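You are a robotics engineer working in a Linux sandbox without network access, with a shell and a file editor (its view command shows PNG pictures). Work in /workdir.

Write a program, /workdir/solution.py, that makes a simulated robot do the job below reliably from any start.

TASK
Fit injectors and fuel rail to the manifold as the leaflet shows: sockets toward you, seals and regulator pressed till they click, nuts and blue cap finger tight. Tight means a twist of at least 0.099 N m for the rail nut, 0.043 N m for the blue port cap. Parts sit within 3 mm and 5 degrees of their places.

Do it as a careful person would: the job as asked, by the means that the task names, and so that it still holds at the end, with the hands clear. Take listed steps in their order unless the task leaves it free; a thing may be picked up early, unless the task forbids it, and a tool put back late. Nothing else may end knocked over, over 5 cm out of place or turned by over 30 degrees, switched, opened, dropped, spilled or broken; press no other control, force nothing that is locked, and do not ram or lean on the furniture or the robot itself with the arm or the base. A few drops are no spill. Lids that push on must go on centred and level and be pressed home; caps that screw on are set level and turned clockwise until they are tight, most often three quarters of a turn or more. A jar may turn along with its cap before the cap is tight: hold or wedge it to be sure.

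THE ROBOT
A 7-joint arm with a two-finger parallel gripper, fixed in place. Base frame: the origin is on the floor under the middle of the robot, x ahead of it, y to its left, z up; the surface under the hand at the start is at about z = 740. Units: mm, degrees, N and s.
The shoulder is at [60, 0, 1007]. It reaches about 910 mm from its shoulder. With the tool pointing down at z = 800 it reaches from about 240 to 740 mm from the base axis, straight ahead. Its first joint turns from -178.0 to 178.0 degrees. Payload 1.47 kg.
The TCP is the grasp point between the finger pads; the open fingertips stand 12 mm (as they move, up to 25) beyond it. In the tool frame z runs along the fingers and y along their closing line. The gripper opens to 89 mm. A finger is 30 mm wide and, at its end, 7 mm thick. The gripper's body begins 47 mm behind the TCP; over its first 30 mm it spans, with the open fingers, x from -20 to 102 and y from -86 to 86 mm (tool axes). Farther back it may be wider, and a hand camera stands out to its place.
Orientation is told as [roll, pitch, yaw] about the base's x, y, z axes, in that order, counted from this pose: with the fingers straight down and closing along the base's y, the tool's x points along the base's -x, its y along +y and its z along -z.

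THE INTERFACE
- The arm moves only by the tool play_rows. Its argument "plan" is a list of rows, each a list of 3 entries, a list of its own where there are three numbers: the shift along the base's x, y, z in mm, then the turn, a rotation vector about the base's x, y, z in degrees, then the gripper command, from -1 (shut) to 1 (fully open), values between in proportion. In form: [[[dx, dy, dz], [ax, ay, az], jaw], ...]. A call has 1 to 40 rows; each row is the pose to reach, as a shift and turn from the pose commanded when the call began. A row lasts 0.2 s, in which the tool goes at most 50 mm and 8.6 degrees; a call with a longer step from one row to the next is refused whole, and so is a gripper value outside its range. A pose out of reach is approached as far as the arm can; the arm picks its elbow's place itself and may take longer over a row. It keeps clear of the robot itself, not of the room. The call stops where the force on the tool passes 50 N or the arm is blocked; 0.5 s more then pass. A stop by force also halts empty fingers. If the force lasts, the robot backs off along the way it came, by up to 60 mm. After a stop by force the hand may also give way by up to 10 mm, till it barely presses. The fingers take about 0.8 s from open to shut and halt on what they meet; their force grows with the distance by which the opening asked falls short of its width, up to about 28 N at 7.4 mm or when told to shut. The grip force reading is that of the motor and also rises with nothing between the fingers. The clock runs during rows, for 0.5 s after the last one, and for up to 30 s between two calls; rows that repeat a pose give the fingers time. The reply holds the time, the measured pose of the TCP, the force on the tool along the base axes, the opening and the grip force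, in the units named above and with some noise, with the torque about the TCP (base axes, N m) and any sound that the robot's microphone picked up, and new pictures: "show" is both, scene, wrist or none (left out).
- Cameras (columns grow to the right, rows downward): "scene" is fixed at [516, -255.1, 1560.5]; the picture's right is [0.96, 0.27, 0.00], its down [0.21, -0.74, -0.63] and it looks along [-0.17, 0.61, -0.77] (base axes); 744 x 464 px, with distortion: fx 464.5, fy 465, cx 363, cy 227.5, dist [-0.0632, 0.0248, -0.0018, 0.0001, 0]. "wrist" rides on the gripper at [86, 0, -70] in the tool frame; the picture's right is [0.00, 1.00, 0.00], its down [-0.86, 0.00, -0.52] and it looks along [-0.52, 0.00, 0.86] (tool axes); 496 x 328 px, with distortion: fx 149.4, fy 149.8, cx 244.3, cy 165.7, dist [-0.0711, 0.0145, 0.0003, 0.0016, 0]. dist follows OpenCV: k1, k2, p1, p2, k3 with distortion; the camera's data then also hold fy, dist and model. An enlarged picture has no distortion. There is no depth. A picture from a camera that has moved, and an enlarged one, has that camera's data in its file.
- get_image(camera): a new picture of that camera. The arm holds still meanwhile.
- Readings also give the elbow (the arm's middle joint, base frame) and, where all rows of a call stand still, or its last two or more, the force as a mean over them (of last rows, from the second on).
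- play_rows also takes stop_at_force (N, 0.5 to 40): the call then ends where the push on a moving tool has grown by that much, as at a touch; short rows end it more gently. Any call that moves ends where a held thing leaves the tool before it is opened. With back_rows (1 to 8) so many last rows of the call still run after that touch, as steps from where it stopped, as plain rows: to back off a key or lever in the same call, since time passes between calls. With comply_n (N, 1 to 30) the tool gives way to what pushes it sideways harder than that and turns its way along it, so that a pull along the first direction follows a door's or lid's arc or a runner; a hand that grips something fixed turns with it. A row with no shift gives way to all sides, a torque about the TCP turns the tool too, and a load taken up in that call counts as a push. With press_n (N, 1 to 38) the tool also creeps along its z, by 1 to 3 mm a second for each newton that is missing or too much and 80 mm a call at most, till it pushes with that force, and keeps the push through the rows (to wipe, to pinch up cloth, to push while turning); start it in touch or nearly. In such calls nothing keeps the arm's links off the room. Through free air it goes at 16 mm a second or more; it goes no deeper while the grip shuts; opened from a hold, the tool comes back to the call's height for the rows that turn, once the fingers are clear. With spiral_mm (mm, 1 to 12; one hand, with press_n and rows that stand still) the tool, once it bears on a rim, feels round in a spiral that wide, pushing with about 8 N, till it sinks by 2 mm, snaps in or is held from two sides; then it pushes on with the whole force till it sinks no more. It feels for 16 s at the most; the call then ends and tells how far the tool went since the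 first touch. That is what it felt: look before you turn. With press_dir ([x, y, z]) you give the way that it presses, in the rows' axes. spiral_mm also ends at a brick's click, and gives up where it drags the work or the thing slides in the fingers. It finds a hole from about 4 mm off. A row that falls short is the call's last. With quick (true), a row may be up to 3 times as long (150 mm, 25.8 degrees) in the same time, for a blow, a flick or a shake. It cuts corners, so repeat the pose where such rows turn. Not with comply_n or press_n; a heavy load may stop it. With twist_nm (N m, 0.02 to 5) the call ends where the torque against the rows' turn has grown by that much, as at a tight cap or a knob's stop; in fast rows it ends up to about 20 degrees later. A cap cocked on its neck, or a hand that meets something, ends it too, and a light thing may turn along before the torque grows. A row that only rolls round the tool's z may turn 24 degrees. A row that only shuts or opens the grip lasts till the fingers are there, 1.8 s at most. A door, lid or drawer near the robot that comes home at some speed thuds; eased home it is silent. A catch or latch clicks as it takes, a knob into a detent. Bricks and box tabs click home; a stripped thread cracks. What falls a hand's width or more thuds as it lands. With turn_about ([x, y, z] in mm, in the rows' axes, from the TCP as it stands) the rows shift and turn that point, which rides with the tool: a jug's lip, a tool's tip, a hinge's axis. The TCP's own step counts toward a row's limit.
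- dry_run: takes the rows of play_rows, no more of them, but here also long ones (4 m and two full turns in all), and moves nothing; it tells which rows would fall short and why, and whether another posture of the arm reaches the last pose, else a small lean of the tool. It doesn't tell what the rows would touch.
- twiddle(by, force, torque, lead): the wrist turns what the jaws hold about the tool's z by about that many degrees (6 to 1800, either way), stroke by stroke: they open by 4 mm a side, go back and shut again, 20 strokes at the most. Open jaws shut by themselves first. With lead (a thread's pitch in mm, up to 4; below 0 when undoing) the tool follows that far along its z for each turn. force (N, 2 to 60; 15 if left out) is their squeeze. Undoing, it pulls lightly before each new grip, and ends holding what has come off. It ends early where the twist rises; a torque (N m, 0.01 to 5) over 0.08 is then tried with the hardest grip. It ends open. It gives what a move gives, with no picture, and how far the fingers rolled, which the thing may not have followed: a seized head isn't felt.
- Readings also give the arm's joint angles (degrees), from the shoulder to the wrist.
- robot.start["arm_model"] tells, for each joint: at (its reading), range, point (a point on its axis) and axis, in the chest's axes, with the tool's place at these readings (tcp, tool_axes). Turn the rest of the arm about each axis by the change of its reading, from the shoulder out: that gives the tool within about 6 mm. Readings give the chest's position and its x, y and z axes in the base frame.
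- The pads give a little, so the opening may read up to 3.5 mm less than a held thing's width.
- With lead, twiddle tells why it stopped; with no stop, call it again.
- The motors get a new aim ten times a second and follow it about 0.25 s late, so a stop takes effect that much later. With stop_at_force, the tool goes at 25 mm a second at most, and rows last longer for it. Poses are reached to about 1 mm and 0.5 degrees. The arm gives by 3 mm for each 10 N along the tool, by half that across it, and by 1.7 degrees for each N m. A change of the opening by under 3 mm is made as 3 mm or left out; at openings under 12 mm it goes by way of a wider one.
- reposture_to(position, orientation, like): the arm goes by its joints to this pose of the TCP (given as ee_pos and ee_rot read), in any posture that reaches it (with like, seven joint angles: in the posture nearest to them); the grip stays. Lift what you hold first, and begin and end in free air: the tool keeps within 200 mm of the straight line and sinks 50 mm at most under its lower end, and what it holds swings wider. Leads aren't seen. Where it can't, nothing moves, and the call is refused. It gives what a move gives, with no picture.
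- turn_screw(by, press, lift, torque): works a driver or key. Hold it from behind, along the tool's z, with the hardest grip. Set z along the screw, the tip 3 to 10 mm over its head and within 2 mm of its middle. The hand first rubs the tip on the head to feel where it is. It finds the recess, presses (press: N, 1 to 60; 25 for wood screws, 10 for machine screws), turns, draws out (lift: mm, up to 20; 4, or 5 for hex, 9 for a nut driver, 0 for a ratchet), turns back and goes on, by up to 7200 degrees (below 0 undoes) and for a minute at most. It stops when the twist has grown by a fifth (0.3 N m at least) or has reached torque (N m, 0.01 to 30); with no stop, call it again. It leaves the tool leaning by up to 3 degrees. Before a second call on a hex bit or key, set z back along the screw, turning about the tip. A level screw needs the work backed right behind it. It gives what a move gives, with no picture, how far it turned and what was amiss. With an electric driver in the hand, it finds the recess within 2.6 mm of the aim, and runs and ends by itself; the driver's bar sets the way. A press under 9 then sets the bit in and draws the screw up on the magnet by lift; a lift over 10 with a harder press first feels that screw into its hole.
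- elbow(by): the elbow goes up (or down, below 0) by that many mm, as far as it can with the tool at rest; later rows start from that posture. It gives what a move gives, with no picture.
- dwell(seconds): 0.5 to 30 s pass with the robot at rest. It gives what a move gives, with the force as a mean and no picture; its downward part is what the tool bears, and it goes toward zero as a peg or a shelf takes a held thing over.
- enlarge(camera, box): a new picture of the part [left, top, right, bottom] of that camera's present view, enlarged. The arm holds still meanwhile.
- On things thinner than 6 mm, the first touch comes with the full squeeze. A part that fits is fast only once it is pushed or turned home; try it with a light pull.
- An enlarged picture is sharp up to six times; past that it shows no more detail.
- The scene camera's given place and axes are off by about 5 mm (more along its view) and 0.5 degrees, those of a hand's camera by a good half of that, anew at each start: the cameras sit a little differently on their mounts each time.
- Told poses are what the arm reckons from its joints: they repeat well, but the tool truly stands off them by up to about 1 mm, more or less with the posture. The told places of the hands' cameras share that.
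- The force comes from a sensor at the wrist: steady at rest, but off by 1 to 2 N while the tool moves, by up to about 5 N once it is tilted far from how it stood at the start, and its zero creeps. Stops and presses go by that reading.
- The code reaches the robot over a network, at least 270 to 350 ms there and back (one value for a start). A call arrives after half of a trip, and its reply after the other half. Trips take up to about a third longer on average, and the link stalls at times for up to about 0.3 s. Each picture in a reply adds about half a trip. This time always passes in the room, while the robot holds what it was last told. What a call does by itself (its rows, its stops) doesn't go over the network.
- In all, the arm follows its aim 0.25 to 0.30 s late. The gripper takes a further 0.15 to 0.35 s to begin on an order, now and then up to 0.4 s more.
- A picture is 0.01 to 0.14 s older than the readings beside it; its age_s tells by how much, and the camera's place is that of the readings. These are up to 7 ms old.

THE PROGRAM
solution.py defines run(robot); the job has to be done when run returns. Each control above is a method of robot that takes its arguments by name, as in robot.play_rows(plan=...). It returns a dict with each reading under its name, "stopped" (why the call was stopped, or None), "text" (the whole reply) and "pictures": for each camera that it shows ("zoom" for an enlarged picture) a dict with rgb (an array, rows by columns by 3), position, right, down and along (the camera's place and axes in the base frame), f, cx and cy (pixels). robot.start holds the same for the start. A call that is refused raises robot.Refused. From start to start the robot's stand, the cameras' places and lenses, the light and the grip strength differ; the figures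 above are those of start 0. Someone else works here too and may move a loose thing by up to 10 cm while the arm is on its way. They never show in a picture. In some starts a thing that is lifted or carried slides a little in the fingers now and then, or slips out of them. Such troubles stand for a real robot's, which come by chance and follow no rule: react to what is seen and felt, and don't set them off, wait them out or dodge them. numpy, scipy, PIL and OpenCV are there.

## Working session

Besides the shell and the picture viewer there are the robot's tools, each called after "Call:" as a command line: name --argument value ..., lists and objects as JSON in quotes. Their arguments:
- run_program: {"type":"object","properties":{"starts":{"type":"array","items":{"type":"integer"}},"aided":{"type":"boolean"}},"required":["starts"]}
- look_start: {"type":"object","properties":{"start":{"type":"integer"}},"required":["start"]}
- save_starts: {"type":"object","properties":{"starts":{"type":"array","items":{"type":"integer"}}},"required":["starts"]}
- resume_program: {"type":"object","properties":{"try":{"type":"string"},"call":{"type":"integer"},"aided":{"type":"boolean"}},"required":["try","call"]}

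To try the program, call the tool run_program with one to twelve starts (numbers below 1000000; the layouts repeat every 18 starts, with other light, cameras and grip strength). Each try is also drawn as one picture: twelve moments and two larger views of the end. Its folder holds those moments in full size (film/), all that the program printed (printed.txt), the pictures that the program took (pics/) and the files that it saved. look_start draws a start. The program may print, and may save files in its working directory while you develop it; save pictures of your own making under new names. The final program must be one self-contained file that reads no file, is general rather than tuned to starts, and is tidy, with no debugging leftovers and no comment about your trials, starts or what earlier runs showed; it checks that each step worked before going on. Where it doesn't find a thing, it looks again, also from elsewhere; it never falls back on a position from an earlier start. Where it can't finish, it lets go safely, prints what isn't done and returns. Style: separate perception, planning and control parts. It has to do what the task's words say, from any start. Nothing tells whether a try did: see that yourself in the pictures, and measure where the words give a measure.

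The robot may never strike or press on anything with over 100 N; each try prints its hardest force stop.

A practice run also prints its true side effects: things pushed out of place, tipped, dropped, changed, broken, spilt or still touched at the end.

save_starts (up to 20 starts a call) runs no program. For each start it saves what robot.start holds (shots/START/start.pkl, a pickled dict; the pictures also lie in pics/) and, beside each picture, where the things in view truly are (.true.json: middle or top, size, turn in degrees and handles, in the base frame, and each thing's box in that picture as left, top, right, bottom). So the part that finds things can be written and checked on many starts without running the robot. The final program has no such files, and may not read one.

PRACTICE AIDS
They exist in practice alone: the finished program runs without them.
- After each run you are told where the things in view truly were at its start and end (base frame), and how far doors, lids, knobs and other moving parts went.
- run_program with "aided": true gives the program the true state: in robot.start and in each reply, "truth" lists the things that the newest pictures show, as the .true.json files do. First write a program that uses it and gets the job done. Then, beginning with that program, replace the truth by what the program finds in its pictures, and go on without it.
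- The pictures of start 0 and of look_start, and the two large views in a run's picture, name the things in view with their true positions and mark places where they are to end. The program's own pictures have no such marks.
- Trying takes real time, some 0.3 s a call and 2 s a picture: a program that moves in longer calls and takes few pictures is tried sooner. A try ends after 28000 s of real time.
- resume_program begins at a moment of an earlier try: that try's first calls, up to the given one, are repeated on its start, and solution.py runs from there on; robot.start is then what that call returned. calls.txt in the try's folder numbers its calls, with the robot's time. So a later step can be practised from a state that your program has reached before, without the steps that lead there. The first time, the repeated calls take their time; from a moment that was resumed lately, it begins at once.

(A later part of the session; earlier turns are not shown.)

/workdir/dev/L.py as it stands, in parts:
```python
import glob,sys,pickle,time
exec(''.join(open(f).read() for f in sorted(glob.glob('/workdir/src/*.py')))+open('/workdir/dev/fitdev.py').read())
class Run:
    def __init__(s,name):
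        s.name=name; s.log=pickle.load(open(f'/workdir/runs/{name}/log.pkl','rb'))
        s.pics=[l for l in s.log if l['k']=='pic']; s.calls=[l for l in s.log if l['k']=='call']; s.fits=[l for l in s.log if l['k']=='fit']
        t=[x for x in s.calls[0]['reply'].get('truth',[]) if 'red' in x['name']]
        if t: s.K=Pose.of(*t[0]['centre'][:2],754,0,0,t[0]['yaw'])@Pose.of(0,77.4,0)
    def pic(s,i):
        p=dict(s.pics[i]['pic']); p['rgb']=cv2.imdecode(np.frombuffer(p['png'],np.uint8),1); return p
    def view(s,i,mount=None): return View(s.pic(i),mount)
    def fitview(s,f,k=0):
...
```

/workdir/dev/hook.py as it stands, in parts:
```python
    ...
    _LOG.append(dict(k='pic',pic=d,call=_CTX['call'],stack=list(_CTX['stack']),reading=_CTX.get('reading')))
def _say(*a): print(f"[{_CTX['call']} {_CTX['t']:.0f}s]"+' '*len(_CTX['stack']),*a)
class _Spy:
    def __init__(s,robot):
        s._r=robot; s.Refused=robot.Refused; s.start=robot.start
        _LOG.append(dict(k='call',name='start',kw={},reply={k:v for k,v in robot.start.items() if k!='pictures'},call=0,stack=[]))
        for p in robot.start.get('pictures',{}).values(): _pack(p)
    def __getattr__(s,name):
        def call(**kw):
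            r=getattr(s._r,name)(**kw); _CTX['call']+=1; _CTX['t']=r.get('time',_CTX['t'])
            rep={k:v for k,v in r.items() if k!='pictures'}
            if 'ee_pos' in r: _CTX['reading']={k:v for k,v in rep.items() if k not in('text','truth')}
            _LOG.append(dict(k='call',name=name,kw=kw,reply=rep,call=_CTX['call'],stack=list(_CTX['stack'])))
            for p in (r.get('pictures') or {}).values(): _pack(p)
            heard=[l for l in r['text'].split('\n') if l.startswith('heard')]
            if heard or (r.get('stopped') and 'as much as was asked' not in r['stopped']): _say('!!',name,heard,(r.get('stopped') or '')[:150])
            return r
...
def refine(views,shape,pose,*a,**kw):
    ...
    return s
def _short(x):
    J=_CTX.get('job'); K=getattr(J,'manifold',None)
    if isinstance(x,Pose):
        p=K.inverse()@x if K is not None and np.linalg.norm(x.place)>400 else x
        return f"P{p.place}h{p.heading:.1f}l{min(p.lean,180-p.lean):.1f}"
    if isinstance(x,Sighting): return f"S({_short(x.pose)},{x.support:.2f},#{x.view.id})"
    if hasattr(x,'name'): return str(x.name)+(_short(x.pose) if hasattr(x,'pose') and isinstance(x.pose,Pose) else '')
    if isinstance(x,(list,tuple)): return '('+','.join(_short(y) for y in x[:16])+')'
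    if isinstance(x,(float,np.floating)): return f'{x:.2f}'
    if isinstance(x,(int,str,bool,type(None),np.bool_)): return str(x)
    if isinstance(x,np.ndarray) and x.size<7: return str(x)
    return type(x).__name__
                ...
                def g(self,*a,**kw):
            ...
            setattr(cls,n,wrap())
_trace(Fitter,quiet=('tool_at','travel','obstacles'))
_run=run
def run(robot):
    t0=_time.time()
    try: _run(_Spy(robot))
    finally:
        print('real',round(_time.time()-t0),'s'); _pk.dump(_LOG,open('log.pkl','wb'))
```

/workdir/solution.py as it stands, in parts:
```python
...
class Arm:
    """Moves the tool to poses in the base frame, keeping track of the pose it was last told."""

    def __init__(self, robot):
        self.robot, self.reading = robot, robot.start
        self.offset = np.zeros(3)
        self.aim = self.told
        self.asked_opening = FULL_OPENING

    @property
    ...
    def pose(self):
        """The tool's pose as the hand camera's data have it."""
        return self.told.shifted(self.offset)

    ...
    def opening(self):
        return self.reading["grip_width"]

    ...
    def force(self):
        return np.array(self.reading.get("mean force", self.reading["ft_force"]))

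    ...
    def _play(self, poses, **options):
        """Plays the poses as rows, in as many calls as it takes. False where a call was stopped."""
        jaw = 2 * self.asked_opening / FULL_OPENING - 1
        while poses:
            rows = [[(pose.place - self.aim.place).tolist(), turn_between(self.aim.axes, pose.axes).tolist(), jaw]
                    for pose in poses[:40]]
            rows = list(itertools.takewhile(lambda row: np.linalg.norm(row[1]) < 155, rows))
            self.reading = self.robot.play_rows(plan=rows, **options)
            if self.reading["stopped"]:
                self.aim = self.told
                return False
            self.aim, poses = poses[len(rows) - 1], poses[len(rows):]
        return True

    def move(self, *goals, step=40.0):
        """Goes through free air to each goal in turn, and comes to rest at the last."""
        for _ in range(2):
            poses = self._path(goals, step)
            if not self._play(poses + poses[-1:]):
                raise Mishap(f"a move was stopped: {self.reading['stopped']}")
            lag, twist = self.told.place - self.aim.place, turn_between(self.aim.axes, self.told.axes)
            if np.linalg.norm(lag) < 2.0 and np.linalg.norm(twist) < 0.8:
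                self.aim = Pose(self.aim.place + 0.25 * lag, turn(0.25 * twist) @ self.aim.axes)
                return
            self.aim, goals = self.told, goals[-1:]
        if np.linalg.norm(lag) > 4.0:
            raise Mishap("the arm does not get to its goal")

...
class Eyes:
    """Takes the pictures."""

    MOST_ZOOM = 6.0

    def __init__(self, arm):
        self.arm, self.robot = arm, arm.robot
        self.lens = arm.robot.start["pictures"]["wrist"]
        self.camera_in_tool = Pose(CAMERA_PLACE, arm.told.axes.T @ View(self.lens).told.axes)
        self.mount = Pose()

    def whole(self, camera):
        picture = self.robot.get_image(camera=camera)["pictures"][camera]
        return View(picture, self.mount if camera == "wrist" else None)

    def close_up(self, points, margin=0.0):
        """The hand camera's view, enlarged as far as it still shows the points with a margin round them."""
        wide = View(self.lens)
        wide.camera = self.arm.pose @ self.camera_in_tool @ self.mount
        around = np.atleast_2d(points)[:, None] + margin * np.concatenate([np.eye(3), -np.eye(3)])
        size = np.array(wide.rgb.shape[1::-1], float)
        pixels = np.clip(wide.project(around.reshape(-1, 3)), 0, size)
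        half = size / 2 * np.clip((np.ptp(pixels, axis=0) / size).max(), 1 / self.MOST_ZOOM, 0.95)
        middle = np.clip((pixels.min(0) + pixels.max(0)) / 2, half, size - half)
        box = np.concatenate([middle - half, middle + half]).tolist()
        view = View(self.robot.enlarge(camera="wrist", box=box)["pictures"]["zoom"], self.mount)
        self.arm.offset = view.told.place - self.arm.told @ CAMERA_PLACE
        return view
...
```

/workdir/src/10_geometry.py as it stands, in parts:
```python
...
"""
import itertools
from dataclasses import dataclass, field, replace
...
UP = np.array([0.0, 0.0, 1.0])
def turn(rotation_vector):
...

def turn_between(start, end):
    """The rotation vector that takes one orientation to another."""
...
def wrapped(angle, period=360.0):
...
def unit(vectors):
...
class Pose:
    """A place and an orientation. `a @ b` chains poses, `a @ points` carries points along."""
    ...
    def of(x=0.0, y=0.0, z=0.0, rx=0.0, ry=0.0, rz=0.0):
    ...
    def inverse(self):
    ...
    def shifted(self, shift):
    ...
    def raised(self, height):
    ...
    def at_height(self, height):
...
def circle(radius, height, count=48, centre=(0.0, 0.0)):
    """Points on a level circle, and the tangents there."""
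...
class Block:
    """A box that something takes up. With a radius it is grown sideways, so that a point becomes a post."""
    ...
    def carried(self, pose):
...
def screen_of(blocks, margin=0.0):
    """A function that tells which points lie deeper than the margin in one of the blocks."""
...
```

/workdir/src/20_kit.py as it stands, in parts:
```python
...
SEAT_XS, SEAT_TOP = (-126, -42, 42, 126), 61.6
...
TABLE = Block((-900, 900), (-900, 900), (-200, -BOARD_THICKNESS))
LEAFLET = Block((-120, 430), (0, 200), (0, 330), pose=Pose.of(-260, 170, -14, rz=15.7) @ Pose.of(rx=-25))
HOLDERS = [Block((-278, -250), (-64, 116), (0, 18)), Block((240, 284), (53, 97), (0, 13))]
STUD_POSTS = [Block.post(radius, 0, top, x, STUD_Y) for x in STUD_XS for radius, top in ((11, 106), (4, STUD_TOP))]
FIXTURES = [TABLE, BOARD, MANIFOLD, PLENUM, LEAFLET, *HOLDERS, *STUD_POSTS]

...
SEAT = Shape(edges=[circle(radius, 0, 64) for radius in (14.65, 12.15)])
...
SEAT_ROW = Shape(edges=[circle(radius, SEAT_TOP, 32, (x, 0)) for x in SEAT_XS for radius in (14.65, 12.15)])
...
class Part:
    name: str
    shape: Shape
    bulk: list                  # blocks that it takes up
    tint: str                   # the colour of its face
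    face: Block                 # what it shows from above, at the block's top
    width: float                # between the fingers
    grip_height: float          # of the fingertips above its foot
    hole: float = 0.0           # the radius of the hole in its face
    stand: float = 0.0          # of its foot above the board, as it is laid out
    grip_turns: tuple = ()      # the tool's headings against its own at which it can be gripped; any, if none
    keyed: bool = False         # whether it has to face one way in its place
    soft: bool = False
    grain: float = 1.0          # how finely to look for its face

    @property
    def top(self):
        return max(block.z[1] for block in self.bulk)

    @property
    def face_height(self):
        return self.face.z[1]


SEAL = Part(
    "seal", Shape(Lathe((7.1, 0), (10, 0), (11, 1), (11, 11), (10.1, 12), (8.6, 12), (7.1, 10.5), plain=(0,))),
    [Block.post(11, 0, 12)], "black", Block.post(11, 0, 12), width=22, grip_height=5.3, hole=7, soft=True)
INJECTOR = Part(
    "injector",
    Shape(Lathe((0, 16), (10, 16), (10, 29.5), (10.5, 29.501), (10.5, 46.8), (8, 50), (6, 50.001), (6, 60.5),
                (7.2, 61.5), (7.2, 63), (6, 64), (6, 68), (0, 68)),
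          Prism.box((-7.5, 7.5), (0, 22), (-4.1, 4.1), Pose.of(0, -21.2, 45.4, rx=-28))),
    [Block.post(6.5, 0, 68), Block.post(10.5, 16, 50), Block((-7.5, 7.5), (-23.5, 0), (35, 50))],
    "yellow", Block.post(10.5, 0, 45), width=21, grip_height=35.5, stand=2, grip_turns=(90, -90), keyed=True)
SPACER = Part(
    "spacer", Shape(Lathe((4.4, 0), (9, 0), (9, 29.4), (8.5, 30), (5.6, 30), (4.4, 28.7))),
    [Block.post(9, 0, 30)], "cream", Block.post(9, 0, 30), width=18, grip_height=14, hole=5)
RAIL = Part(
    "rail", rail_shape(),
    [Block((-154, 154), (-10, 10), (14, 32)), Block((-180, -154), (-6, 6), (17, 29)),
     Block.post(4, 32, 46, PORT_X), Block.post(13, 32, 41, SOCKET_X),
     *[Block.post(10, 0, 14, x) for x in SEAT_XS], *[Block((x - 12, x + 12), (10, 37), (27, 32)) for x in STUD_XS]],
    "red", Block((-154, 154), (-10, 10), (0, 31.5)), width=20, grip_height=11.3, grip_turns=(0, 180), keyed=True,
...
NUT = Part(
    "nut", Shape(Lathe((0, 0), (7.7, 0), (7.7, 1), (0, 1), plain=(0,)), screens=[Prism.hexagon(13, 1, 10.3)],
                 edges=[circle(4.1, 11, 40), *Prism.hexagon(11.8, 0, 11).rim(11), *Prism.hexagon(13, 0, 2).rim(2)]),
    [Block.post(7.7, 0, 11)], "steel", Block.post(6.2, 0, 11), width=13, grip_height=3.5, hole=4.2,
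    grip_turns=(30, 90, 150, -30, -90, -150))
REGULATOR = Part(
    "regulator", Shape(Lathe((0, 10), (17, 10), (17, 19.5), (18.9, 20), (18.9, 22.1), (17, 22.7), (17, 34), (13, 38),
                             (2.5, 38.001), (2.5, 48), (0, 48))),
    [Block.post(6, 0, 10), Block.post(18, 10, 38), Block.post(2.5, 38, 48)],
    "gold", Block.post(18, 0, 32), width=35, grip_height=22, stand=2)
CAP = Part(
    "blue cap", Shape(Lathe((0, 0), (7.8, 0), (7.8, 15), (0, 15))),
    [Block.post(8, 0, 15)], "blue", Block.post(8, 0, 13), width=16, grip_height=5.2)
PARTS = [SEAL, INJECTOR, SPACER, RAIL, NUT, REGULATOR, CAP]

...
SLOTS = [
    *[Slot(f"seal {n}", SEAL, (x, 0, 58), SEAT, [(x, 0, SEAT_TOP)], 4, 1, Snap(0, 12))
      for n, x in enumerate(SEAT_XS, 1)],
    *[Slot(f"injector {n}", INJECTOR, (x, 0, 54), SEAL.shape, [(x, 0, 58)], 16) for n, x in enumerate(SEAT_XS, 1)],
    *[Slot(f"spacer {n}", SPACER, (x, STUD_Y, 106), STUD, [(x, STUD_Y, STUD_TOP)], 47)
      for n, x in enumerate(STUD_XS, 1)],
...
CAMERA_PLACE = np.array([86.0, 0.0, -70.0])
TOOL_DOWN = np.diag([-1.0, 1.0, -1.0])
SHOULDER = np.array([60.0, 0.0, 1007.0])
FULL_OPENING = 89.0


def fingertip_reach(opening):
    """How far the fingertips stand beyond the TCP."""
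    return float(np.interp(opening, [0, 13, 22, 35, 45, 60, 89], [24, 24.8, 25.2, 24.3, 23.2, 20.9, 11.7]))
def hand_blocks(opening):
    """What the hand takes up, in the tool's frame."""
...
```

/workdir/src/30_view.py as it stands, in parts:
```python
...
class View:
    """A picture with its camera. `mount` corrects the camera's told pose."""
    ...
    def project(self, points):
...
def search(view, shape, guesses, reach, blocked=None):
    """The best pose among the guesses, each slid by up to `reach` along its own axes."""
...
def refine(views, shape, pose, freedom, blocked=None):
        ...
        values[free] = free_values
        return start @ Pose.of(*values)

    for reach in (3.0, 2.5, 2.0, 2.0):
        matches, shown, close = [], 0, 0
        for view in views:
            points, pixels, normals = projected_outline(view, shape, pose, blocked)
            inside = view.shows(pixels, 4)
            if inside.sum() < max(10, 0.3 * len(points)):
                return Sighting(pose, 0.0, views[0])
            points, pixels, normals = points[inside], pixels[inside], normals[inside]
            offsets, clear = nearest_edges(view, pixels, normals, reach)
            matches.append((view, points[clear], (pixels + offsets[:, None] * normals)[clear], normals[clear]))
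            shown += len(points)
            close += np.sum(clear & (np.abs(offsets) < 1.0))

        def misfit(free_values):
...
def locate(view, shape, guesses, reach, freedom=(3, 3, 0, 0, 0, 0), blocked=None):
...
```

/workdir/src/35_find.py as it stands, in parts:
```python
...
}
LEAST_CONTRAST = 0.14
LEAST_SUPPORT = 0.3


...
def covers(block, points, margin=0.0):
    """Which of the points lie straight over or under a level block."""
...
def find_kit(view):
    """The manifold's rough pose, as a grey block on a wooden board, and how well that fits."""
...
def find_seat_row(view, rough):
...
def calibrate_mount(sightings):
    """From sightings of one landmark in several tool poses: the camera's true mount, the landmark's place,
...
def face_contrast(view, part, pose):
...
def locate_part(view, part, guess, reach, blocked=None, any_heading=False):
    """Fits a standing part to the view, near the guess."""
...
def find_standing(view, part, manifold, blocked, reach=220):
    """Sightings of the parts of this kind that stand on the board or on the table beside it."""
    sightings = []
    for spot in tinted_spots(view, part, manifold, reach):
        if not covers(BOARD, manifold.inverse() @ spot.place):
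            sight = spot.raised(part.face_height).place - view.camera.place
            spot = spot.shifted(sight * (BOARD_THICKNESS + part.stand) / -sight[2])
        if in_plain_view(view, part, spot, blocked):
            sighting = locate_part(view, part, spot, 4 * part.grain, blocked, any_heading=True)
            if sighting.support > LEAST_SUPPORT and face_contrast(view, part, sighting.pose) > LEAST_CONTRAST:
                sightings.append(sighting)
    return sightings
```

```bash
cd /workdir
python - <<'E'
s=open('/workdir/src/20_kit.py').read()
s=s.replace('''LEAFLET = Block((-120, 430), (0, 200), (0, 330), pose=Pose.of(-260, 170, -14, rz=15.7) @ Pose.of(rx=-25))
''','''LEAFLET = [Block((-120, 430), (0.45 * top - 25, 250), (0, top), pose=Pose.of(-260, 170, -14, rz=15.7))
           for top in range(40, 321, 40)]
''').replace('PLENUM, LEAFLET, *HOLDERS, *STUD_POSTS]','PLENUM, *STUD_POSTS, *LEAFLET]')
s=s.replace('''SHOULDER = np.array([60.0, 0.0, 1007.0])
FULL_OPENING = 89.0
''','''FULL_OPENING = 89.0
SHOULDER = np.array([60.0, 0.0, 1007.0])
WRIST_BEHIND, WRIST_ASIDE = 247.0, 76.0
MOST_STRETCH, MOST_WRIST_ANGLE = 628.0, 150.0
''')
open('/workdir/src/20_kit.py','w').write(s)
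s=open('/workdir/src/30_view.py').read()
s=s.replace('if inside.sum() < max(10, 0.3 * len(points)):','if inside.sum() < 25:')
open('/workdir/src/30_view.py','w').write(s)
s=open('/workdir/src/35_find.py').read()
s=s.replace('''LEAST_CONTRAST = 0.14
LEAST_SUPPORT = 0.3
''','''LEAST_CONTRAST = 0.14
LEAST_SUPPORT = 0.33
''').replace("face_contrast(view, part, sighting.pose) > LEAST_CONTRAST:","face_contrast(view, part, sighting.pose) > part.contrast:")
open('/workdir/src/35_find.py','w').write(s)
s=open('/workdir/src/20_kit.py').read()
s=s.replace('''    grain: float = 1.0 ''','''    contrast: float = 0.5       # the least by which its face stands out in its tint
    grain: float = 1.0 ''').replace("stand=2, grip_turns=(90, -90), keyed=True)","stand=2, grip_turns=(90, -90), keyed=True,\n    contrast=0.2)")
s=s.replace("PARTS = [SEAL, INJECTOR, SPACER, RAIL, NUT, REGULATOR, CAP]","PARTS_BY_SIZE = [RAIL, INJECTOR, REGULATOR, SPACER, SEAL, CAP, NUT]")
open('/workdir/src/20_kit.py','w').write(s)
E
cat > src/40_plan.py <<'E'


# ======================================================================================
# Planning
# ======================================================================================

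class Mishap(Exception):
    """A step cannot be planned, or went otherwise than planned."""


def tool_axes(heading, pitch=0.0, roll=0.0):
    """The tool pointing down with its camera's side at this heading; a pitch swings the fingers that way."""
    return turn((0, 0, heading - 180)) @ TOOL_DOWN @ turn((roll, pitch, 0))


def azimuth(place):
    return float(np.degrees(np.arctan2(place[1] - SHOULDER[1], place[0] - SHOULDER[0])))


def wrist_angle(tool):
    return wrapped(azimuth(tool.place) - tool.heading)


def stretch(tool):
    """How far the wrist has to be from the shoulder."""
    along = tool.axes[:, 2]
    out = tool.place - WRIST_BEHIND * along - SHOULDER
    return float(np.hypot(out @ along, np.linalg.norm(np.cross(out, along)) - WRIST_ASIDE))


def in_reach(tool):
    return stretch(tool) < MOST_STRETCH and abs(wrist_angle(tool)) < MOST_WRIST_ANGLE


def leaned_into_reach(tool):
    """The pose with the fingers swung away from the robot as far as the arm needs it."""
    axis = turn((0, 0, azimuth(tool.place))) @ (0, -1, 0)
    for angle in range(0, 46, 3):
        leaned = Pose(tool.place, turn(angle * axis) @ tool.axes)
        if stretch(leaned) < MOST_STRETCH:
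            return leaned
    raise Mishap("a place is out of reach")


def sweep(start, end, step, turn_step=8.0):
    """Poses along the straight way, after the start; the wrist turns the way that keeps it off its stops."""
    spin = wrist_angle(start) - wrist_angle(end) + wrapped(azimuth(end.place) - azimuth(start.place))
    shift, tilt = end.place - start.place, turn_between(turn(spin * UP) @ start.axes, end.axes)
    count = int(np.ceil(max(np.linalg.norm(shift) / step, np.linalg.norm(tilt + spin * UP) / turn_step, 1)))
    return [Pose(start.place + share * shift, turn(share * tilt) @ turn(share * spin * UP) @ start.axes)
            for share in np.arange(1, count + 1) / count]


def upper_hull(heights):
    """The indices at which a string drawn taut over the heights rests on them."""
    hull = []
    for index, height in enumerate(heights):
        while len(hull) > 1 and ((heights[hull[-1]] - heights[hull[-2]]) * (index - hull[-2])
                                 <= (height - heights[hull[-2]]) * (hull[-1] - hull[-2]) + 1e-6):
            hull.pop()
        hull.append(index)
    return hull


@dataclass(eq=False)
class Thing:
    """One of the parts, in the base frame or, while it is held, in the tool's."""
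    part: Part
    pose: Pose

    @property
    def blocks(self):
        return [block.carried(self.pose) for block in self.part.bulk]

    @property
    def skin(self):
        return np.concatenate([block.skin() for block in self.blocks])


def hand_points(opening, load=None):
    points = [block.skin(7.0) for block in hand_blocks(opening)]
    return np.concatenate(points + ([load.skin] if load else []))


def grip_pose(thing, heading, pitch):
    """The tool's pose with the fingertips on either side of the thing."""
    axes, part = tool_axes(heading, pitch), thing.part
    height = max(part.grip_height, 3.3 + 11 * np.sin(np.radians(pitch)))
    return Pose(thing.pose @ (height * UP) - fingertip_reach(part.width) * axes[:, 2], axes)


def approach_opening(part):
    return part.width + 12.0


class Bench:
    """What is known to stand on the bench, and how to get the hand about between it."""

    MARGIN = 14.0
    FREE_HEIGHT = 80.0      # above the board, clear of any loose part wherever it may have been put

    def __init__(self, manifold):
        self.manifold = manifold
        self.loose, self.fitted = [], {}

    def blocks(self, without=None, fixtures=(*FIXTURES, *HOLDERS)):
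        things = [thing for thing in [*self.loose, *self.fitted.values()] if thing is not without]
        return [block.carried(self.manifold) for block in fixtures] + [b for thing in things for b in thing.blocks]

    def screen(self, without=None):
        return screen_of(self.blocks(without, FIXTURES), margin=1.5)

    def crowding(self, points, without=None):
        """The least gap between the points and the things about, and a measure of how hemmed in they are."""
        gaps = np.array([block.distance(points).min() for block in self.blocks(without)])
        return gaps.min(), np.exp(-gaps / 6).sum()

    def rise_needed(self, points):
        """How far the points have to go up to be in free air; below zero if they are there already."""
        rise = self.manifold.place[2] + self.FREE_HEIGHT - points[:, 2].min()
        for block in self.blocks():
            below = block.skin(1e3)[:, 2].max() + self.MARGIN - points[:, 2]
            if below.max() > rise:
                rise = np.max(below[covers(block, points, self.MARGIN)], initial=rise)
        return rise

    def lifted(self, tool, points):
        return tool.raised(max(self.rise_needed(tool @ points), 0))

    def route(self, start, goal, points):
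        """Straight up into free air, across no higher than need be, and straight down to the goal."""
        way = [self.lifted(pose, points) for pose in [start, *sweep(start, goal, 20.0, 10.0)]]
        return [way[index] for index in upper_hull([pose.place[2] for pose in way])] + [goal]

    def stations(self, place, axes, points, height=30.0):
        """Two poses to look from: with the camera over the place, and with the fingertips over it."""
        over = Pose(place + height * UP - fingertip_reach(0) * axes[:, 2], axes)
        aside = over.shifted(-CAMERA_PLACE[0] * unit(axes[:, 0] * (1, 1, 0)))
        return [self.lifted(leaned_into_reach(self.lifted(tool, points)), points) for tool in (aside, over)]

    def least_crowded(self, options, what):
        """Of the options (key, tool poses, points, thing to leave out, cost), the key with the most room."""
        best, least = None, np.inf
        for key, tool, points, without, cost in options:
            if in_reach(tool) and in_reach(self.lifted(tool, points)):
                gap, crowding = self.crowding(tool @ points, without)
                cost += crowding + (wrist_angle(tool) / 120) ** 2 * 0.1
                if gap > 0.5 and cost < least:
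                    best, least = key, cost
        if best is None:
            raise Mishap(f"the hand has no room to {what}")
        return best

    def plan_grip(self, thing, upright):
        """The heading and pitch at which to grip the thing; `upright` rules out any pitch."""
        part = thing.part
        points = hand_points(approach_opening(part))
        headings = thing.pose.heading + np.array(part.grip_turns or range(0, 360, 15))
        options = [((heading, pitch), grip_pose(thing, heading, pitch), points, thing, pitch / 10)
                   for pitch in ([0] if upright else range(0, 31, 4)) for heading in headings]
        return self.least_crowded(options, f"grip the {part.name}")

    def plan_setting(self, target, load):
        """The target, turned as suits the hand if the part may face any way."""
        if load.part.keyed:
            return target
        points = hand_points(approach_opening(load.part))
        turned = [target @ Pose.of(rz=angle) for angle in range(0, 360, 15)]
        options = [(pose, pose @ load.pose.inverse(), points, None, 0.0) for pose in turned]
        return self.least_crowded(options, f"set the {load.part.name} down")

    def plan_upright(self, place, opening, without=None):
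        """The tool pointing down with its fingertips at the place, turned as it has the most room."""
        points = hand_points(opening)
        tools = [Pose(place + fingertip_reach(opening) * UP, tool_axes(self.manifold.heading + angle))
                 for angle in range(0, 360, 15)]
        return self.least_crowded([(tool, tool, points, without, 0.0) for tool in tools], "get there")
E
cat > src/50_arm.py <<'E'


# ======================================================================================
# Control
# ======================================================================================

class Arm:
    """Moves the tool to poses in the base frame, keeping track of the pose it was last told."""

    GIVE_ALONG, GIVE_ACROSS = 0.45, 0.35    # mm of command for each newton

    def __init__(self, robot):
        self.robot, self.reading = robot, robot.start
        self.offset = np.zeros(3)
        self.aim = self.told
        self.asked_opening = FULL_OPENING

    @property
    def told(self):
        axes = Rotation.from_euler("xyz", self.reading["ee_rot"], degrees=True).as_matrix()
        return Pose(self.reading["ee_pos"], axes @ TOOL_DOWN)

    @property
    def pose(self):
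        """The tool's pose as the hand camera's data have it."""
        return self.told.shifted(self.offset)

    @property
    def goal(self):
        return self.aim.shifted(self.offset)

    @property
    def opening(self):
        return self.reading["grip_width"]

    @property
    def force(self):
        return np.array(self.reading.get("mean force", self.reading["ft_force"]))

    def heard(self, sound):
        return any(text.startswith("heard") and sound in text for text in self.reading["text"].splitlines())

    def _path(self, goals, step):
        ends = [self.aim] + [goal.shifted(-self.offset) for goal in goals]
        return [pose for start, end in zip(ends, ends[1:]) for pose in sweep(start, end, step)]

    def _play(self, poses, **options):
        """Plays the poses as rows, in as many calls as it takes. False where a call was stopped."""
        jaw = 2 * self.asked_opening / FULL_OPENING - 1
        while poses:
            rows = [[(pose.place - self.aim.place).tolist(), turn_between(self.aim.axes, pose.axes).tolist(), jaw]
                    for pose in poses[:40]]
            rows = list(itertools.takewhile(lambda row: np.linalg.norm(row[1]) < 155, rows))
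            self.reading = self.robot.play_rows(plan=rows, **options)
            if self.reading["stopped"]:
                self.aim = self.told
                return False
            self.aim, poses = poses[len(rows) - 1], poses[len(rows):]
        return True

    def move(self, *goals, step=36.0):
        """Goes through free air to each goal in turn, and comes to rest at the last."""
        for _ in range(2):
            poses = self._path([goal for goal in goals for _ in range(2)], step)
            if not self._play(poses):
                raise Mishap(f"a move was stopped: {self.reading['stopped']}")
            lag, twist = self.told.place - self.aim.place, turn_between(self.aim.axes, self.told.axes)
            if np.linalg.norm(lag) < 2.0 and np.linalg.norm(twist) < 0.8:
                self.aim = Pose(self.aim.place + 0.25 * lag, turn(0.25 * twist) @ self.aim.axes)
                return
            self.aim, goals = self.told, goals[-1:]
        if np.linalg.norm(lag) > 4.0:
            raise Mishap("the arm does not get to its goal")

    def swing_to(self, goal):
        """Goes to the goal by the joints, into a posture with the elbow up."""
        angles = Rotation.from_matrix(goal.axes @ TOOL_DOWN).as_euler("xyz", degrees=True)
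        joints = [azimuth(goal.place), 0, 0, 100, 0, 80, wrist_angle(goal)]
        try:
            self.reading = self.robot.reposture_to(position=goal.place.tolist(), orientation=angles.tolist(), like=joints)
        except self.robot.Refused:
            height = max(self.goal.place[2], goal.place[2])
            self.move(self.goal.at_height(height), goal.at_height(height))
        self.aim = self.told
        self.move(goal)

    def touch(self, goal, force=5.0, step=1.5):
        """Goes straight toward the goal till something is felt. True if it was."""
        poses = self._path([goal], step)
        return not self._play(poses + poses[-1:], stop_at_force=force)

    def press(self, most, zero):
        """Pushes down harder and harder, giving way sideways, till a snap is heard. True if it was."""
        start = self.told.place
        for _ in range(20):
            force = self.force - zero
            if force[2] > most or start[2] - self.told.place[2] > 5:
                break
            shift = self.GIVE_ACROSS * force
            shift[2] = -np.clip(self.GIVE_ALONG * (most + 1 - force[2]), 1.0, 3.5)
            free = self._play([self.aim.shifted(shift)] * 3)
            if self.heard("snap") or not free:
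                break
        return self.heard("snap")

    def twiddle(self, angle, thread):
        """Turns what is between the jaws along its thread. Gives the angle turned and whether it went tight."""
        self.reading = self.robot.twiddle(by=angle, force=15, torque=thread.torque, lead=np.sign(angle) * thread.pitch)
        self.aim, self.asked_opening = self.told, self.opening
        rolled = re.search(r"fingers rolled: (-?[\d.]+)", self.reading["text"])
        return float(rolled.group(1)) if rolled else 0.0, "rose to the torque" in self.reading["text"]

    def set_opening(self, opening):
        if abs(opening - self.asked_opening) > 0.5:
            self.asked_opening = float(np.clip(opening, 0, FULL_OPENING))
            self._play([self.aim])


class Eyes:
    """Takes the pictures."""

    MOST_ZOOM = 6.0

    def __init__(self, arm):
        self.arm, self.robot = arm, arm.robot
        self.lens = arm.robot.start["pictures"]["wrist"]
        self.camera_in_tool = Pose(CAMERA_PLACE, arm.told.axes.T @ View(self.lens).told.axes)
        self.mount = Pose()

    def whole(self, camera):
        picture = self.robot.get_image(camera=camera)["pictures"][camera]
        return View(picture, self.mount if camera == "wrist" else None)

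    def close_up(self, points, margin=0.0):
        """The hand camera's view, enlarged as far as it still shows the points with a margin round them."""
        wide = View(self.lens)
        wide.camera = self.arm.pose @ self.camera_in_tool @ self.mount
        around = np.atleast_2d(points)[:, None] + margin * np.concatenate([np.eye(3), -np.eye(3)])
        size = np.array(wide.rgb.shape[1::-1], float)
        pixels = np.clip(wide.project(around.reshape(-1, 3)), 0, size)
        half = size / 2 * np.clip((np.ptp(pixels, axis=0) / size).max(), 1 / self.MOST_ZOOM, 0.95)
        middle = np.clip((pixels.min(0) + pixels.max(0)) / 2, half, size - half)
        box = np.concatenate([middle - half, middle + half]).tolist()
        view = View(self.robot.enlarge(camera="wrist", box=box)["pictures"]["zoom"], self.mount)
        self.arm.offset = view.told.place - self.arm.told @ CAMERA_PLACE
        return view
E
sed -i 's/^import itertools/import itertools\nimport re/' src/10_geometry.py
cat > src/60_fitter.py <<'E'


class Fitter:
    """Works through the leaflet's steps, checking each."""

    TRIES = 4
    LOOKOUT = (0, -70, 280)
    SURVEY_XS = (230, 0, -230)
    # Where the camera is calibrated from: heading, distance, pitch and roll of the tool, and its shift.
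    CALIBRATION_VIEWS = [
        (90, 200, 0, 0, (0, -90, 0)), (90, 200, 0, 0, (-100, -50, 0)), (90, 200, 0, 0, (100, -50, 0)),
        (90, 220, 0, 0, (0, 0, 0)), (180, 220, 0, 0, (0, 0, 0)), (180, 80, 0, 0, (0, 0, 0)),
        (90, 80, 0, 0, (0, 0, 0)), (0, 80, 0, 0, (0, 0, 0)), (0, 145, 0, 20, (0, 0, 0)),
        (0, 145, 0, -20, (0, 0, 0)), (0, 145, 22, 0, (0, 0, 0)), (0, 220, 0, 0, (0, 0, 0)),
    ]

    def __init__(self, robot):
        self.arm = Arm(robot)
        self.eyes = Eyes(self.arm)
        self.start_pictures = robot.start["pictures"]
        self.bench = None
        self.load = self.load_look = self.load_origin = None

    # ---------------------------------------------------------------- getting about

    @property
    def points(self):
        return hand_points(self.arm.opening, self.load)

    def facing_kit(self, place, heading=90.0):
        return Pose(self.bench.manifold @ place, tool_axes(self.bench.manifold.heading + heading))

    def travel(self, goal):
        self.arm.move(*self.bench.route(self.arm.goal, goal, self.points))

    def withdraw(self):
        self.arm.move(self.bench.lifted(self.arm.goal, self.points), step=15.0)

    # ---------------------------------------------------------------- finding things

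    def find_manifold(self):
        rough, score = find_kit(View(self.start_pictures["scene"]))
        self.bench = Bench(rough)
        self.arm.swing_to(self.facing_kit(self.LOOKOUT))
        self.arm.set_opening(20)
        view = self.eyes.close_up(rough @ [(x, 0, SEAT_TOP) for x in SEAT_XS], 60)
        sighting = find_seat_row(view, rough)
        if sighting.support < 0.5:
            raise Mishap("the manifold is not found")
        self.bench.manifold = sighting.pose
        return sighting

    def calibrate(self):
        """Finds how the hand camera truly sits, by looking at one seat from all round."""
        seat, sightings = self.bench.manifold @ Pose.of(SEAT_XS[-1], 0, SEAT_TOP), []
        for heading, distance, pitch, roll, shift in self.CALIBRATION_VIEWS:
            axes = tool_axes(seat.heading + heading, pitch, roll)
            self.arm.move(Pose(seat @ shift - distance * axes[:, 2], axes))
            sightings.append(locate(self.eyes.close_up(seat.place, 25), SEAT, [seat], (8, 8, 0), (3, 3, 5, 0, 0, 0)))
        clear = [sighting for sighting in sightings if sighting.support > 0.5]
        if len(clear) < 8:
            raise Mishap("the seat is not seen clearly enough to calibrate the camera")
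        self.eyes.mount, place, misfit = calibrate_mount(clear)
        self.bench.manifold = self.bench.manifold.shifted(place - seat.place)
        self.travel(self.facing_kit(self.LOOKOUT))
        view = self.eyes.close_up(self.bench.manifold @ [(x, 0, SEAT_TOP) for x in SEAT_XS], 25)
        self.bench.manifold = locate(view, SEAT_ROW, [self.bench.manifold], (5, 5, 0), (3, 3, 0, 0, 0, 2)).pose
        return misfit, len(clear), self.eyes.mount.place

    def survey(self):
        """Looks the board over for the loose parts."""
        bench, views = self.bench, []
        for x in self.SURVEY_XS:
            self.travel(leaned_into_reach(self.facing_kit((x, -60, 260))))
            views.append(self.eyes.close_up(bench.manifold @ [(x + dx, y, 0) for dx in (-180, 180) for y in (-160, 150)]))
        bench.loose = []
        for part in PARTS_BY_SIZE:
            sightings = [s for view in views for s in find_standing(view, part, bench.manifold, bench.screen())]
            for sighting in sorted(sightings, key=lambda s: -s.support):
                if not screen_of(bench.blocks(fixtures=()))(sighting.pose @ [part.face_height / 2 * UP]).any():
                    bench.loose.append(Thing(part, sighting.pose))
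        return [thing.part.name[:3] for thing in bench.loose]

    def look_twice(self, points, axes, height=30.0):
        """Close views of the points from two sides."""
        views, top = [], np.append(points[:, :2].mean(0), points[:, 2].max())
        for station in self.bench.stations(top, axes, self.points, height):
            self.travel(station)
            views.append(self.eyes.close_up(points, 10))
        return views

    def measure_slot(self, slot):
        """Where the part is to end, from the landmarks round its place."""
        manifold, places = self.bench.manifold, []
        axes = self.bench.plan_upright(manifold @ slot.home + (slot.part.grip_height + 4) * UP,
                                       approach_opening(slot.part)).axes
        for mark in slot.marks:
            guess, blocked = manifold @ Pose(mark), self.bench.screen()
            views = self.look_twice(guess @ circle(15, 12 * (slot.part is INJECTOR), 8)[0], axes)
            rough = locate(views[0], slot.landmark, [guess], (6, 6, 0), blocked=blocked)
            sighting = refine(views, slot.landmark, rough.pose, (3, 3, 2, 0, 0, 0), blocked)
            if sighting.support < LEAST_SUPPORT:
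                raise Mishap(f"the place for {slot.name} is not seen")
            places.append(manifold.inverse() @ sighting.pose.place)
        shift, span = np.mean(places, 0) - np.mean(slot.marks, 0), places[-1] - places[0]
        return manifold @ Pose.of(*(slot.home + shift), rz=np.degrees(np.arctan2(span[1], span[0])))

    def examine(self, thing, axes, any_heading=False, tilts=False):
        """A close measure of a thing near its known pose."""
        part, blocked = thing.part, self.bench.screen(thing)
        if part is RAIL:
            views = self.look_twice(thing.skin, tool_axes(thing.pose.heading + 90), 90.0)
        else:
            views = self.look_twice(thing.skin, axes)
        rough = locate_part(views[0], part, thing.pose, 6, blocked, any_heading)
        freedom = (3, 3, 2, 3 * tilts, 3 * tilts, 5 * bool(part.grip_turns))
        return refine(views, part.shape, rough.pose, freedom, blocked)

    def look_at_load(self, guess):
        """The held part's pose in the tool's frame, as the hand camera sees it."""
        part, tool = self.load.part, self.arm.pose
        skin = self.load.skin
        view = self.eyes.close_up(tool @ skin[(skin[:, 0] > -25) & (skin[:, 0] < 105)], 5)
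        tool = self.arm.pose
        fingers = screen_of([block.carried(tool) for block in hand_blocks(part.width + 1)])
        across = np.abs(guess.axes[1]).round()
        sighting = locate(view, part.shape, [tool @ guess], np.abs(guess.axes.T).round() @ (0, 0, 4),
                          np.concatenate([np.abs(guess.axes.T).round() @ (1, 0.5, 2), 4 * across]), fingers)
        return replace(sighting, pose=tool.inverse() @ sighting.pose)

    # ---------------------------------------------------------------- handling parts

    def choose(self, part):
        things = [thing for thing in self.bench.loose if thing.part is part]
        if not things:
            raise Mishap(f"no {part.name} is found")
        return min(things, key=lambda thing: np.linalg.norm(thing.pose.place[:2]))

    def pick_up(self, slot):
        part, bench, upright = slot.part, self.bench, isinstance(slot.fastening, Thread)
        thing = self.choose(part)
        self.arm.set_opening(approach_opening(part))
        sighting = self.examine(thing, tool_axes(*bench.plan_grip(thing, upright)), any_heading=part is NUT)
        if sighting.support < LEAST_SUPPORT:
            bench.loose.remove(thing)
            raise Mishap(f"the {part.name} is no longer where it stood")
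        thing.pose = sighting.pose
        heading, pitch = bench.plan_grip(thing, upright)
        grip = grip_pose(thing, heading, pitch)
        self.travel(bench.lifted(grip, self.points))
        if self.arm.touch(grip, step=5.0):
            raise Mishap(f"the fingers met something over the {part.name}")
        self.arm.set_opening(part.width - 4 if part.soft else 0)
        if not -4.5 < self.arm.opening - part.width < 2.5:
            self.arm.set_opening(approach_opening(part))
            raise Mishap(f"the fingers missed the {part.name}")
        bench.loose.remove(thing)
        if not part.keyed:
            thing.pose = Pose(thing.pose.place, turn((heading - 90) * UP))
        held = self.arm.pose.inverse() @ thing.pose
        self.load, self.load_origin = Thing(part, held.shifted((0, -held.place[1], 0))), thing.pose
        self.load_look = self.look_at_load(self.load.pose)
        self.arm.move(self.arm.goal.raised(20), step=6.0)
        return self.load.pose

    def check_load(self):
        """Makes sure that the part is still held, and notes how it has slid."""
        part = self.load.part
        look = self.look_at_load(self.load_look.pose)
        if look.support < 0.5 * self.load_look.support:
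            raise Mishap(f"the {part.name} is not seen in the fingers")
        slide = look.pose @ self.load_look.pose.inverse()
        moved = (slide @ self.load.pose).place - self.load.pose.place
        return moved, turn_between(np.eye(3), slide.axes), self.arm.opening

    def set_in(self, slot, target):
        """Lowers the held part into its place till it rests there, and gives the target as it was turned."""
        target = self.bench.plan_setting(target, self.load)
        self.travel((target @ self.load.pose.inverse()).raised(slot.entry + 16))
        self.check_load()
        tool = target @ self.load.pose.inverse()
        self.arm.move(tool.raised(slot.entry + 4), step=6.0)
        touched = self.arm.touch(tool.raised(slot.rest - 3), step=2.0)
        short = (self.arm.pose @ self.load.pose).place - target.raised(slot.rest).place
        if not touched or short[2] > 1.6:
            raise Mishap(f"{slot.name} does not go in: {short}")
        return short

    def let_go(self, slot, target):
        self.arm.set_opening(approach_opening(slot.part))
        self.load = None
        self.bench.fitted[slot] = Thing(slot.part, target)
        self.withdraw()

    def press_home(self, slot, target):
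        snap, thing = slot.fastening, self.bench.fitted[slot]
        self.arm.set_opening(snap.opening)
        tool = self.bench.plan_upright(target @ (snap.height * UP), snap.opening, thing)
        self.travel(tool.raised(6))
        zero = self.arm.force
        if not self.arm.touch(tool.raised(-3)):
            raise Mishap(f"{slot.name} is not felt in its place")
        first = self.arm.pose.place - tool.place
        snapped = self.arm.press(46, zero)
        result = first, self.arm.pose.place - tool.place, self.arm.force - zero
        self.arm.move(tool.raised(8), step=5.0)
        if not snapped:
            raise Mishap(f"{slot.name} does not click")
        return result

    def screw_home(self, slot, target):
        thread, turned = slot.fastening, 0.0
        home = Pose(target.place + (self.arm.pose.place - (self.arm.pose @ self.load.pose).place), self.arm.goal.axes)
        for _ in range(8):
            angle, tight = self.arm.twiddle(720, thread)
            turned += angle
            if tight:
                return turned, self.arm.pose.place - home.place
            self.arm.move(home.raised(max(slot.rest - thread.pitch * turned / 360, 0)), step=5.0)
        raise Mishap(f"{slot.name} does not go tight")

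    def inspect(self, slot, target):
        thing = self.bench.fitted[slot]
        axes = self.bench.plan_upright(thing.pose @ ((slot.part.top + 5) * UP), self.arm.opening, thing).axes
        sighting = self.examine(thing, axes, any_heading=slot.part is NUT, tilts=True)
        off = target.inverse() @ sighting.pose
        return off.place, off.lean, off.heading, sighting.support

    def fit(self, slot):
        target = self.measure_slot(slot)
        self.pick_up(slot)
        self.set_in(slot, target)
        if isinstance(slot.fastening, Thread):
            self.screw_home(slot, target)
        self.let_go(slot, target)
        if isinstance(slot.fastening, Snap):
            self.press_home(slot, target)
        self.inspect(slot, target)

    def work(self):
        self.find_manifold()
        self.calibrate()
        self.survey()
        for slot in SLOTS:
            self.fit(slot)


def run(robot):
    fitter = Fitter(robot)
    try:
        fitter.work()
    except Mishap as mishap:
        fitter.eyes.whole("wrist")
        fitter.eyes.whole("scene")
        print("Not done:", mishap)
E
python - <<'E'
s=open('/workdir/dev/hook.py').read()
s=s.replace('''def _say(*a): print(f"[{_CTX['call']} {_CTX['t']:.0f}s]"+' '*len(_CTX['stack']),*a)''','''_TR=open('trace.txt','w')
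def _say(*a): print(f"[{_CTX['call']} {_CTX['t']:.0f}s]"+' '*len(_CTX['stack']),*a,file=_TR,flush=True)''')
s=s.replace("J=_CTX.get('job'); K=getattr(J,'manifold',None)","J=_CTX.get('job'); K=getattr(getattr(J,'bench',None),'manifold',None)")
s=s.replace("    if hasattr(x,'name'):","    if isinstance(x,Thing): return x.part.name+_short(x.pose)\n    if hasattr(x,'name'):")
s=s.replace("quiet=('tool_at','travel','obstacles')","quiet=('facing_kit','travel','look_twice','withdraw','choose','let_go')")
s=s.replace("""print('real',round(_time.time()-t0),'s'); _pk""","""_say('real',round(_time.time()-t0),'s'); _pk""")
s=s.replace("""            rep={k:v for k,v in r.items() if k!='pictures'}""","""            rep={k:v for k,v in r.items() if k!='pictures'}; B=getattr(_CTX.get('job'),'bench',None)
            if B: rep['K']=(B.manifold.place,B.manifold.axes)""")
open('/workdir/dev/hook.py','w').write(s)
E
cat > dev/build.sh <<'E'
#!/bin/bash
cd /workdir; if [ "$1" = final ]; then cat src/*.py > solution.py; else cat src/*.py dev/hook.py "$@" > solution.py; fi; python -m py_compile solution.py
E
chmod +x dev/build.sh
cat > dev/plan_test.py <<'E'
exec(open('/workdir/dev/L.py').read())
TR={SEAL:[(-207,-49+50*i) for i in range(4)],INJECTOR:[(-264,-49+50*i) for i in range(4)],SPACER:[(205,50),(205,100)],NUT:[(207,-49),(207,1)],RAIL:[(0,-90.7)],REGULATOR:[(262,75)],CAP:[(258,-15)]}
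for x,y,yaw in ((442,333,-61),(342,233,-61),(371,-112,-106)):
    K=Pose.of(x,y,754,0,0,yaw)@Pose.of(0,77.4,0); B=Bench(K); t0=time.time(); out=[]
    B.loose=[Thing(p,K@Pose.of(*q,p.stand)) for p in TR for q in TR[p]]
    for slot in SLOTS:
        p=slot.part; th=min([t for t in B.loose if t.part is p],key=lambda t:np.linalg.norm(t.pose.place[:2]))
        try:
            up=B.plan_upright(K@slot.home+(p.grip_height+4)*UP,approach_opening(p))
            h,pi=B.plan_grip(th,isinstance(slot.fastening,Thread)); g=grip_pose(th,h,pi); B.loose.remove(th)
            if not p.keyed: th.pose=Pose(th.pose.place,turn((h-90)*UP))
            load=Thing(p,g.inverse()@th.pose); tg=B.plan_setting(K@Pose(slot.home),load); tool=tg@load.pose.inverse()
            r=B.route(g,tool.raised(slot.entry+16),hand_points(p.width,load))
            gap=B.crowding(tool@hand_points(approach_opening(p)))[0]
            B.fitted[slot]=Thing(p,tg)
            out.append(f"{slot.name}: look{wrapped(up.heading-yaw):.0f} g{wrapped(h-yaw):.0f}/{pi} s{wrapped(tool.heading-yaw):.0f} gap{gap:.1f} z{max(q.place[2] for q in r)-754:.0f} n{len(r)} st{max(stretch(q) for q in r):.0f}")
        except Mishap as e: out.append(slot.name+str(e))
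    print(' | '.join(out),time.time()-t0)
E
python dev/plan_test.py
```

```text
seal 1: look75 g-180/0 s75 gap2.5 z131 n3 st556 | seal 2: look105 g-180/0 s105 gap2.5 z198 n6 st587 | seal 3: look75 g-180/4 s75 gap1.8 z197 n6 st622 | seal 4: look105 g150/12 s105 gap0.5 z197 n6 st629 | injector 1: look45 g90/0 s90 gap6.4 z152 n3 st581 | injector 2: look150 g90/0 s90 gap6.4 z212 n7 st622 | injector 3: look45 g90/8 s90 gap8.0 z227 n5 st630 | injector 4: look135 g90/20 s90 gap11.2 z226 n7 st623 | spacer 1: look120 g0/0 s120 gap11.0 z208 n4 st588 | spacer 2: look120 g0/0 s120 gap11.0 z208 n4 st615 | rail: look-180 g-180/0 s-180 gap28.4 z189 n4 st539 | nut 1: look90 g-30/0 s90 gap3.3 z197 n5 st585 | nut 2: look90 g-30/0 s90 gap3.3 z197 n5 st557 | regulator: look120 g90/0 s135 gap18.6 z213 n4 st603 | blue cap: look-180 g75/0 s-180 gap10.0 z234 n6 st580 16.802234411239624
seal 1: look75 g-180/0 s75 gap2.5 z131 n3 st421 | seal 2: look105 g-180/0 s105 gap2.5 z198 n6 st453 | seal 3: look75 g-180/0 s75 gap2.5 z198 n7 st495 | seal 4: look105 g-180/0 s105 gap2.5 z198 n6 st538 | injector 1: look45 g90/0 s90 gap6.4 z152 n3 st454 | injector 2: look150 g90/0 s90 gap6.4 z212 n7 st492 | injector 3: look45 g90/0 s90 gap6.4 z228 n5 st531 | injector 4: look135 g-90/0 s-90 gap6.4 z228 n7 st572 | spacer 1: look120 g0/0 s120 gap11.0 z208 n4 st458 | spacer 2: look60 g0/0 s60 gap11.0 z208 n4 st492 | rail: look-180 g-180/0 s-180 gap28.4 z189 n4 st409 | nut 1: look90 g-30/0 s90 gap3.3 z197 n5 st453 | nut 2: look90 g-30/0 s90 gap3.3 z197 n5 st432 | regulator: look120 g60/0 s120 gap18.6 z213 n4 st487 | blue cap: look-180 g75/0 s-180 gap10.0 z234 n6 st451 20.48927664756775
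seal 1: look75 g-180/0 s75 gap2.5 z131 n3 st366 | seal 2: look105 g-180/0 s105 gap2.5 z198 n6 st388 | seal 3: look75 g-180/0 s75 gap2.5 z198 n7 st431 | seal 4: look105 g-180/0 s105 gap2.5 z198 n6 st476 | injector 1: look45 g90/0 s90 gap6.4 z152 n3 st381 | injector 2: look135 g90/0 s90 gap6.4 z212 n7 st421 | injector 3: look45 g90/0 s90 gap6.4 z228 n5 st462 | injector 4: look135 g90/0 s90 gap6.4 z228 n7 st505 | spacer 1: look120 g0/0 s120 gap11.0 z208 n4 st449 | spacer 2: look60 g0/0 s60 gap11.0 z208 n4 st493 | rail: look-0 g0/0 s-0 gap28.4 z189 n4 st379 | nut 1: look90 g-30/0 s90 gap3.3 z197 n5 st409 | nut 2: look90 g-30/0 s90 gap3.3 z197 n5 st424 | regulator: look120 g45/0 s-0 gap18.6 z213 n4 st498 | blue cap: look-180 g60/0 s-180 gap10.0 z234 n7 st424 21.996173858642578
```

```bash
cd /workdir; python - <<'E'
s=open('src/40_plan.py').read()
s=s.replace("cost += crowding + (wrist_angle(tool) / 120) ** 2 * 0.1","cost += crowding + 0.5 * (wrist_angle(tool) / 120) ** 2")
s=s.replace("3.3 + 11 * np.sin(np.radians(pitch)))","4.0 * (pitch > 0) + 11 * np.sin(np.radians(pitch)))")
s=s.replace("def plan_setting(self, target, load):","def plan_setting(self, target, rest, load):").replace("options = [(pose, pose @ load.pose.inverse(), points","options = [(pose, pose.raised(rest) @ load.pose.inverse(), points")
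open('src/40_plan.py','w').write(s)
s=open('src/60_fitter.py').read()
s=s.replace("plan_setting(target, self.load)","plan_setting(target, slot.rest, self.load)")
s=s.replace('''        axes = self.bench.plan_upright(manifold @ slot.home + (slot.part.grip_height + 4) * UP,
                                       approach_opening(slot.part)).axes
''','').replace("8)[0], axes)","8)[0], tool_axes(manifold.heading + 90))")
s=s.replace('''        axes = self.bench.plan_upright(thing.pose @ ((slot.part.top + 5) * UP), self.arm.opening, thing).axes
''','''        axes = tool_axes(self.bench.manifold.heading + 90)
''')
open('src/60_fitter.py','w').write(s)
E
sed -i 's/B.plan_setting(K@Pose(slot.home),load)/B.plan_setting(K@Pose(slot.home),slot.rest,load)/; s/look{wrapped(up.heading-yaw):.0f} //; s/ z{max.*n{len(r)} st{max(stretch(q) for q in r):.0f}//' dev/plan_test.py; python dev/plan_test.py; dev/build.sh
```

```text
seal 1: g165/0 s75 gap2.5 | seal 2: g-180/0 s105 gap2.5 | seal 3: g-180/4 s75 gap1.8 | seal 4: g150/12 s105 gap1.2 | injector 1: g90/0 s90 gap6.4 | injector 2: g90/0 s90 gap6.4 | injector 3: g90/8 s90 gap8.0 | injector 4: g90/20 s90 gap11.2 | spacer 1: g0/0 s120 gap11.0 | spacer 2: g15/0 s120 gap11.0 | rail: g-180/0 s-180 gap28.4 | nut 1: g-30/0 s90 gap3.3 | nut 2: g-30/0 s90 gap3.3 | regulator: g75/0 s105 gap18.6 | blue cap: g75/0 s105 gap9.8 16.645605087280273
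seal 1: g165/0 s75 gap2.5 | seal 2: g-180/0 s105 gap2.5 | seal 3: g-180/0 s75 gap2.5 | seal 4: g-180/0 s105 gap2.5 | injector 1: g90/0 s90 gap6.4 | injector 2: g90/0 s90 gap6.4 | injector 3: g90/0 s90 gap6.4 | injector 4: g90/0 s90 gap6.4 | spacer 1: g0/0 s120 gap11.0 | spacer 2: g15/0 s60 gap11.0 | rail: g-180/0 s-180 gap28.4 | nut 1: g-30/0 s90 gap3.3 | nut 2: g-30/0 s90 gap3.3 | regulator: g75/0 s105 gap18.6 | blue cap: g60/0 s120 gap9.8 22.42377233505249
seal 1: g165/0 s75 gap2.5 | seal 2: g-180/0 s105 gap2.5 | seal 3: g-180/0 s75 gap2.5 | seal 4: g-180/0 s105 gap2.5 | injector 1: g90/0 s90 gap6.4 | injector 2: g90/0 s90 gap6.4 | injector 3: g90/0 s90 gap6.4 | injector 4: g90/0 s90 gap6.4 | spacer 1: g0/0 s120 gap11.0 | spacer 2: g0/0 s60 gap11.0 | rail: g0/0 s-0 gap28.4 | nut 1: g-30/0 s90 gap3.3 | nut 2: g-30/0 s90 gap3.3 | regulator: g60/0 s60 gap18.6 | blue cap: g60/0 s105 gap9.8 20.77025556564331
```

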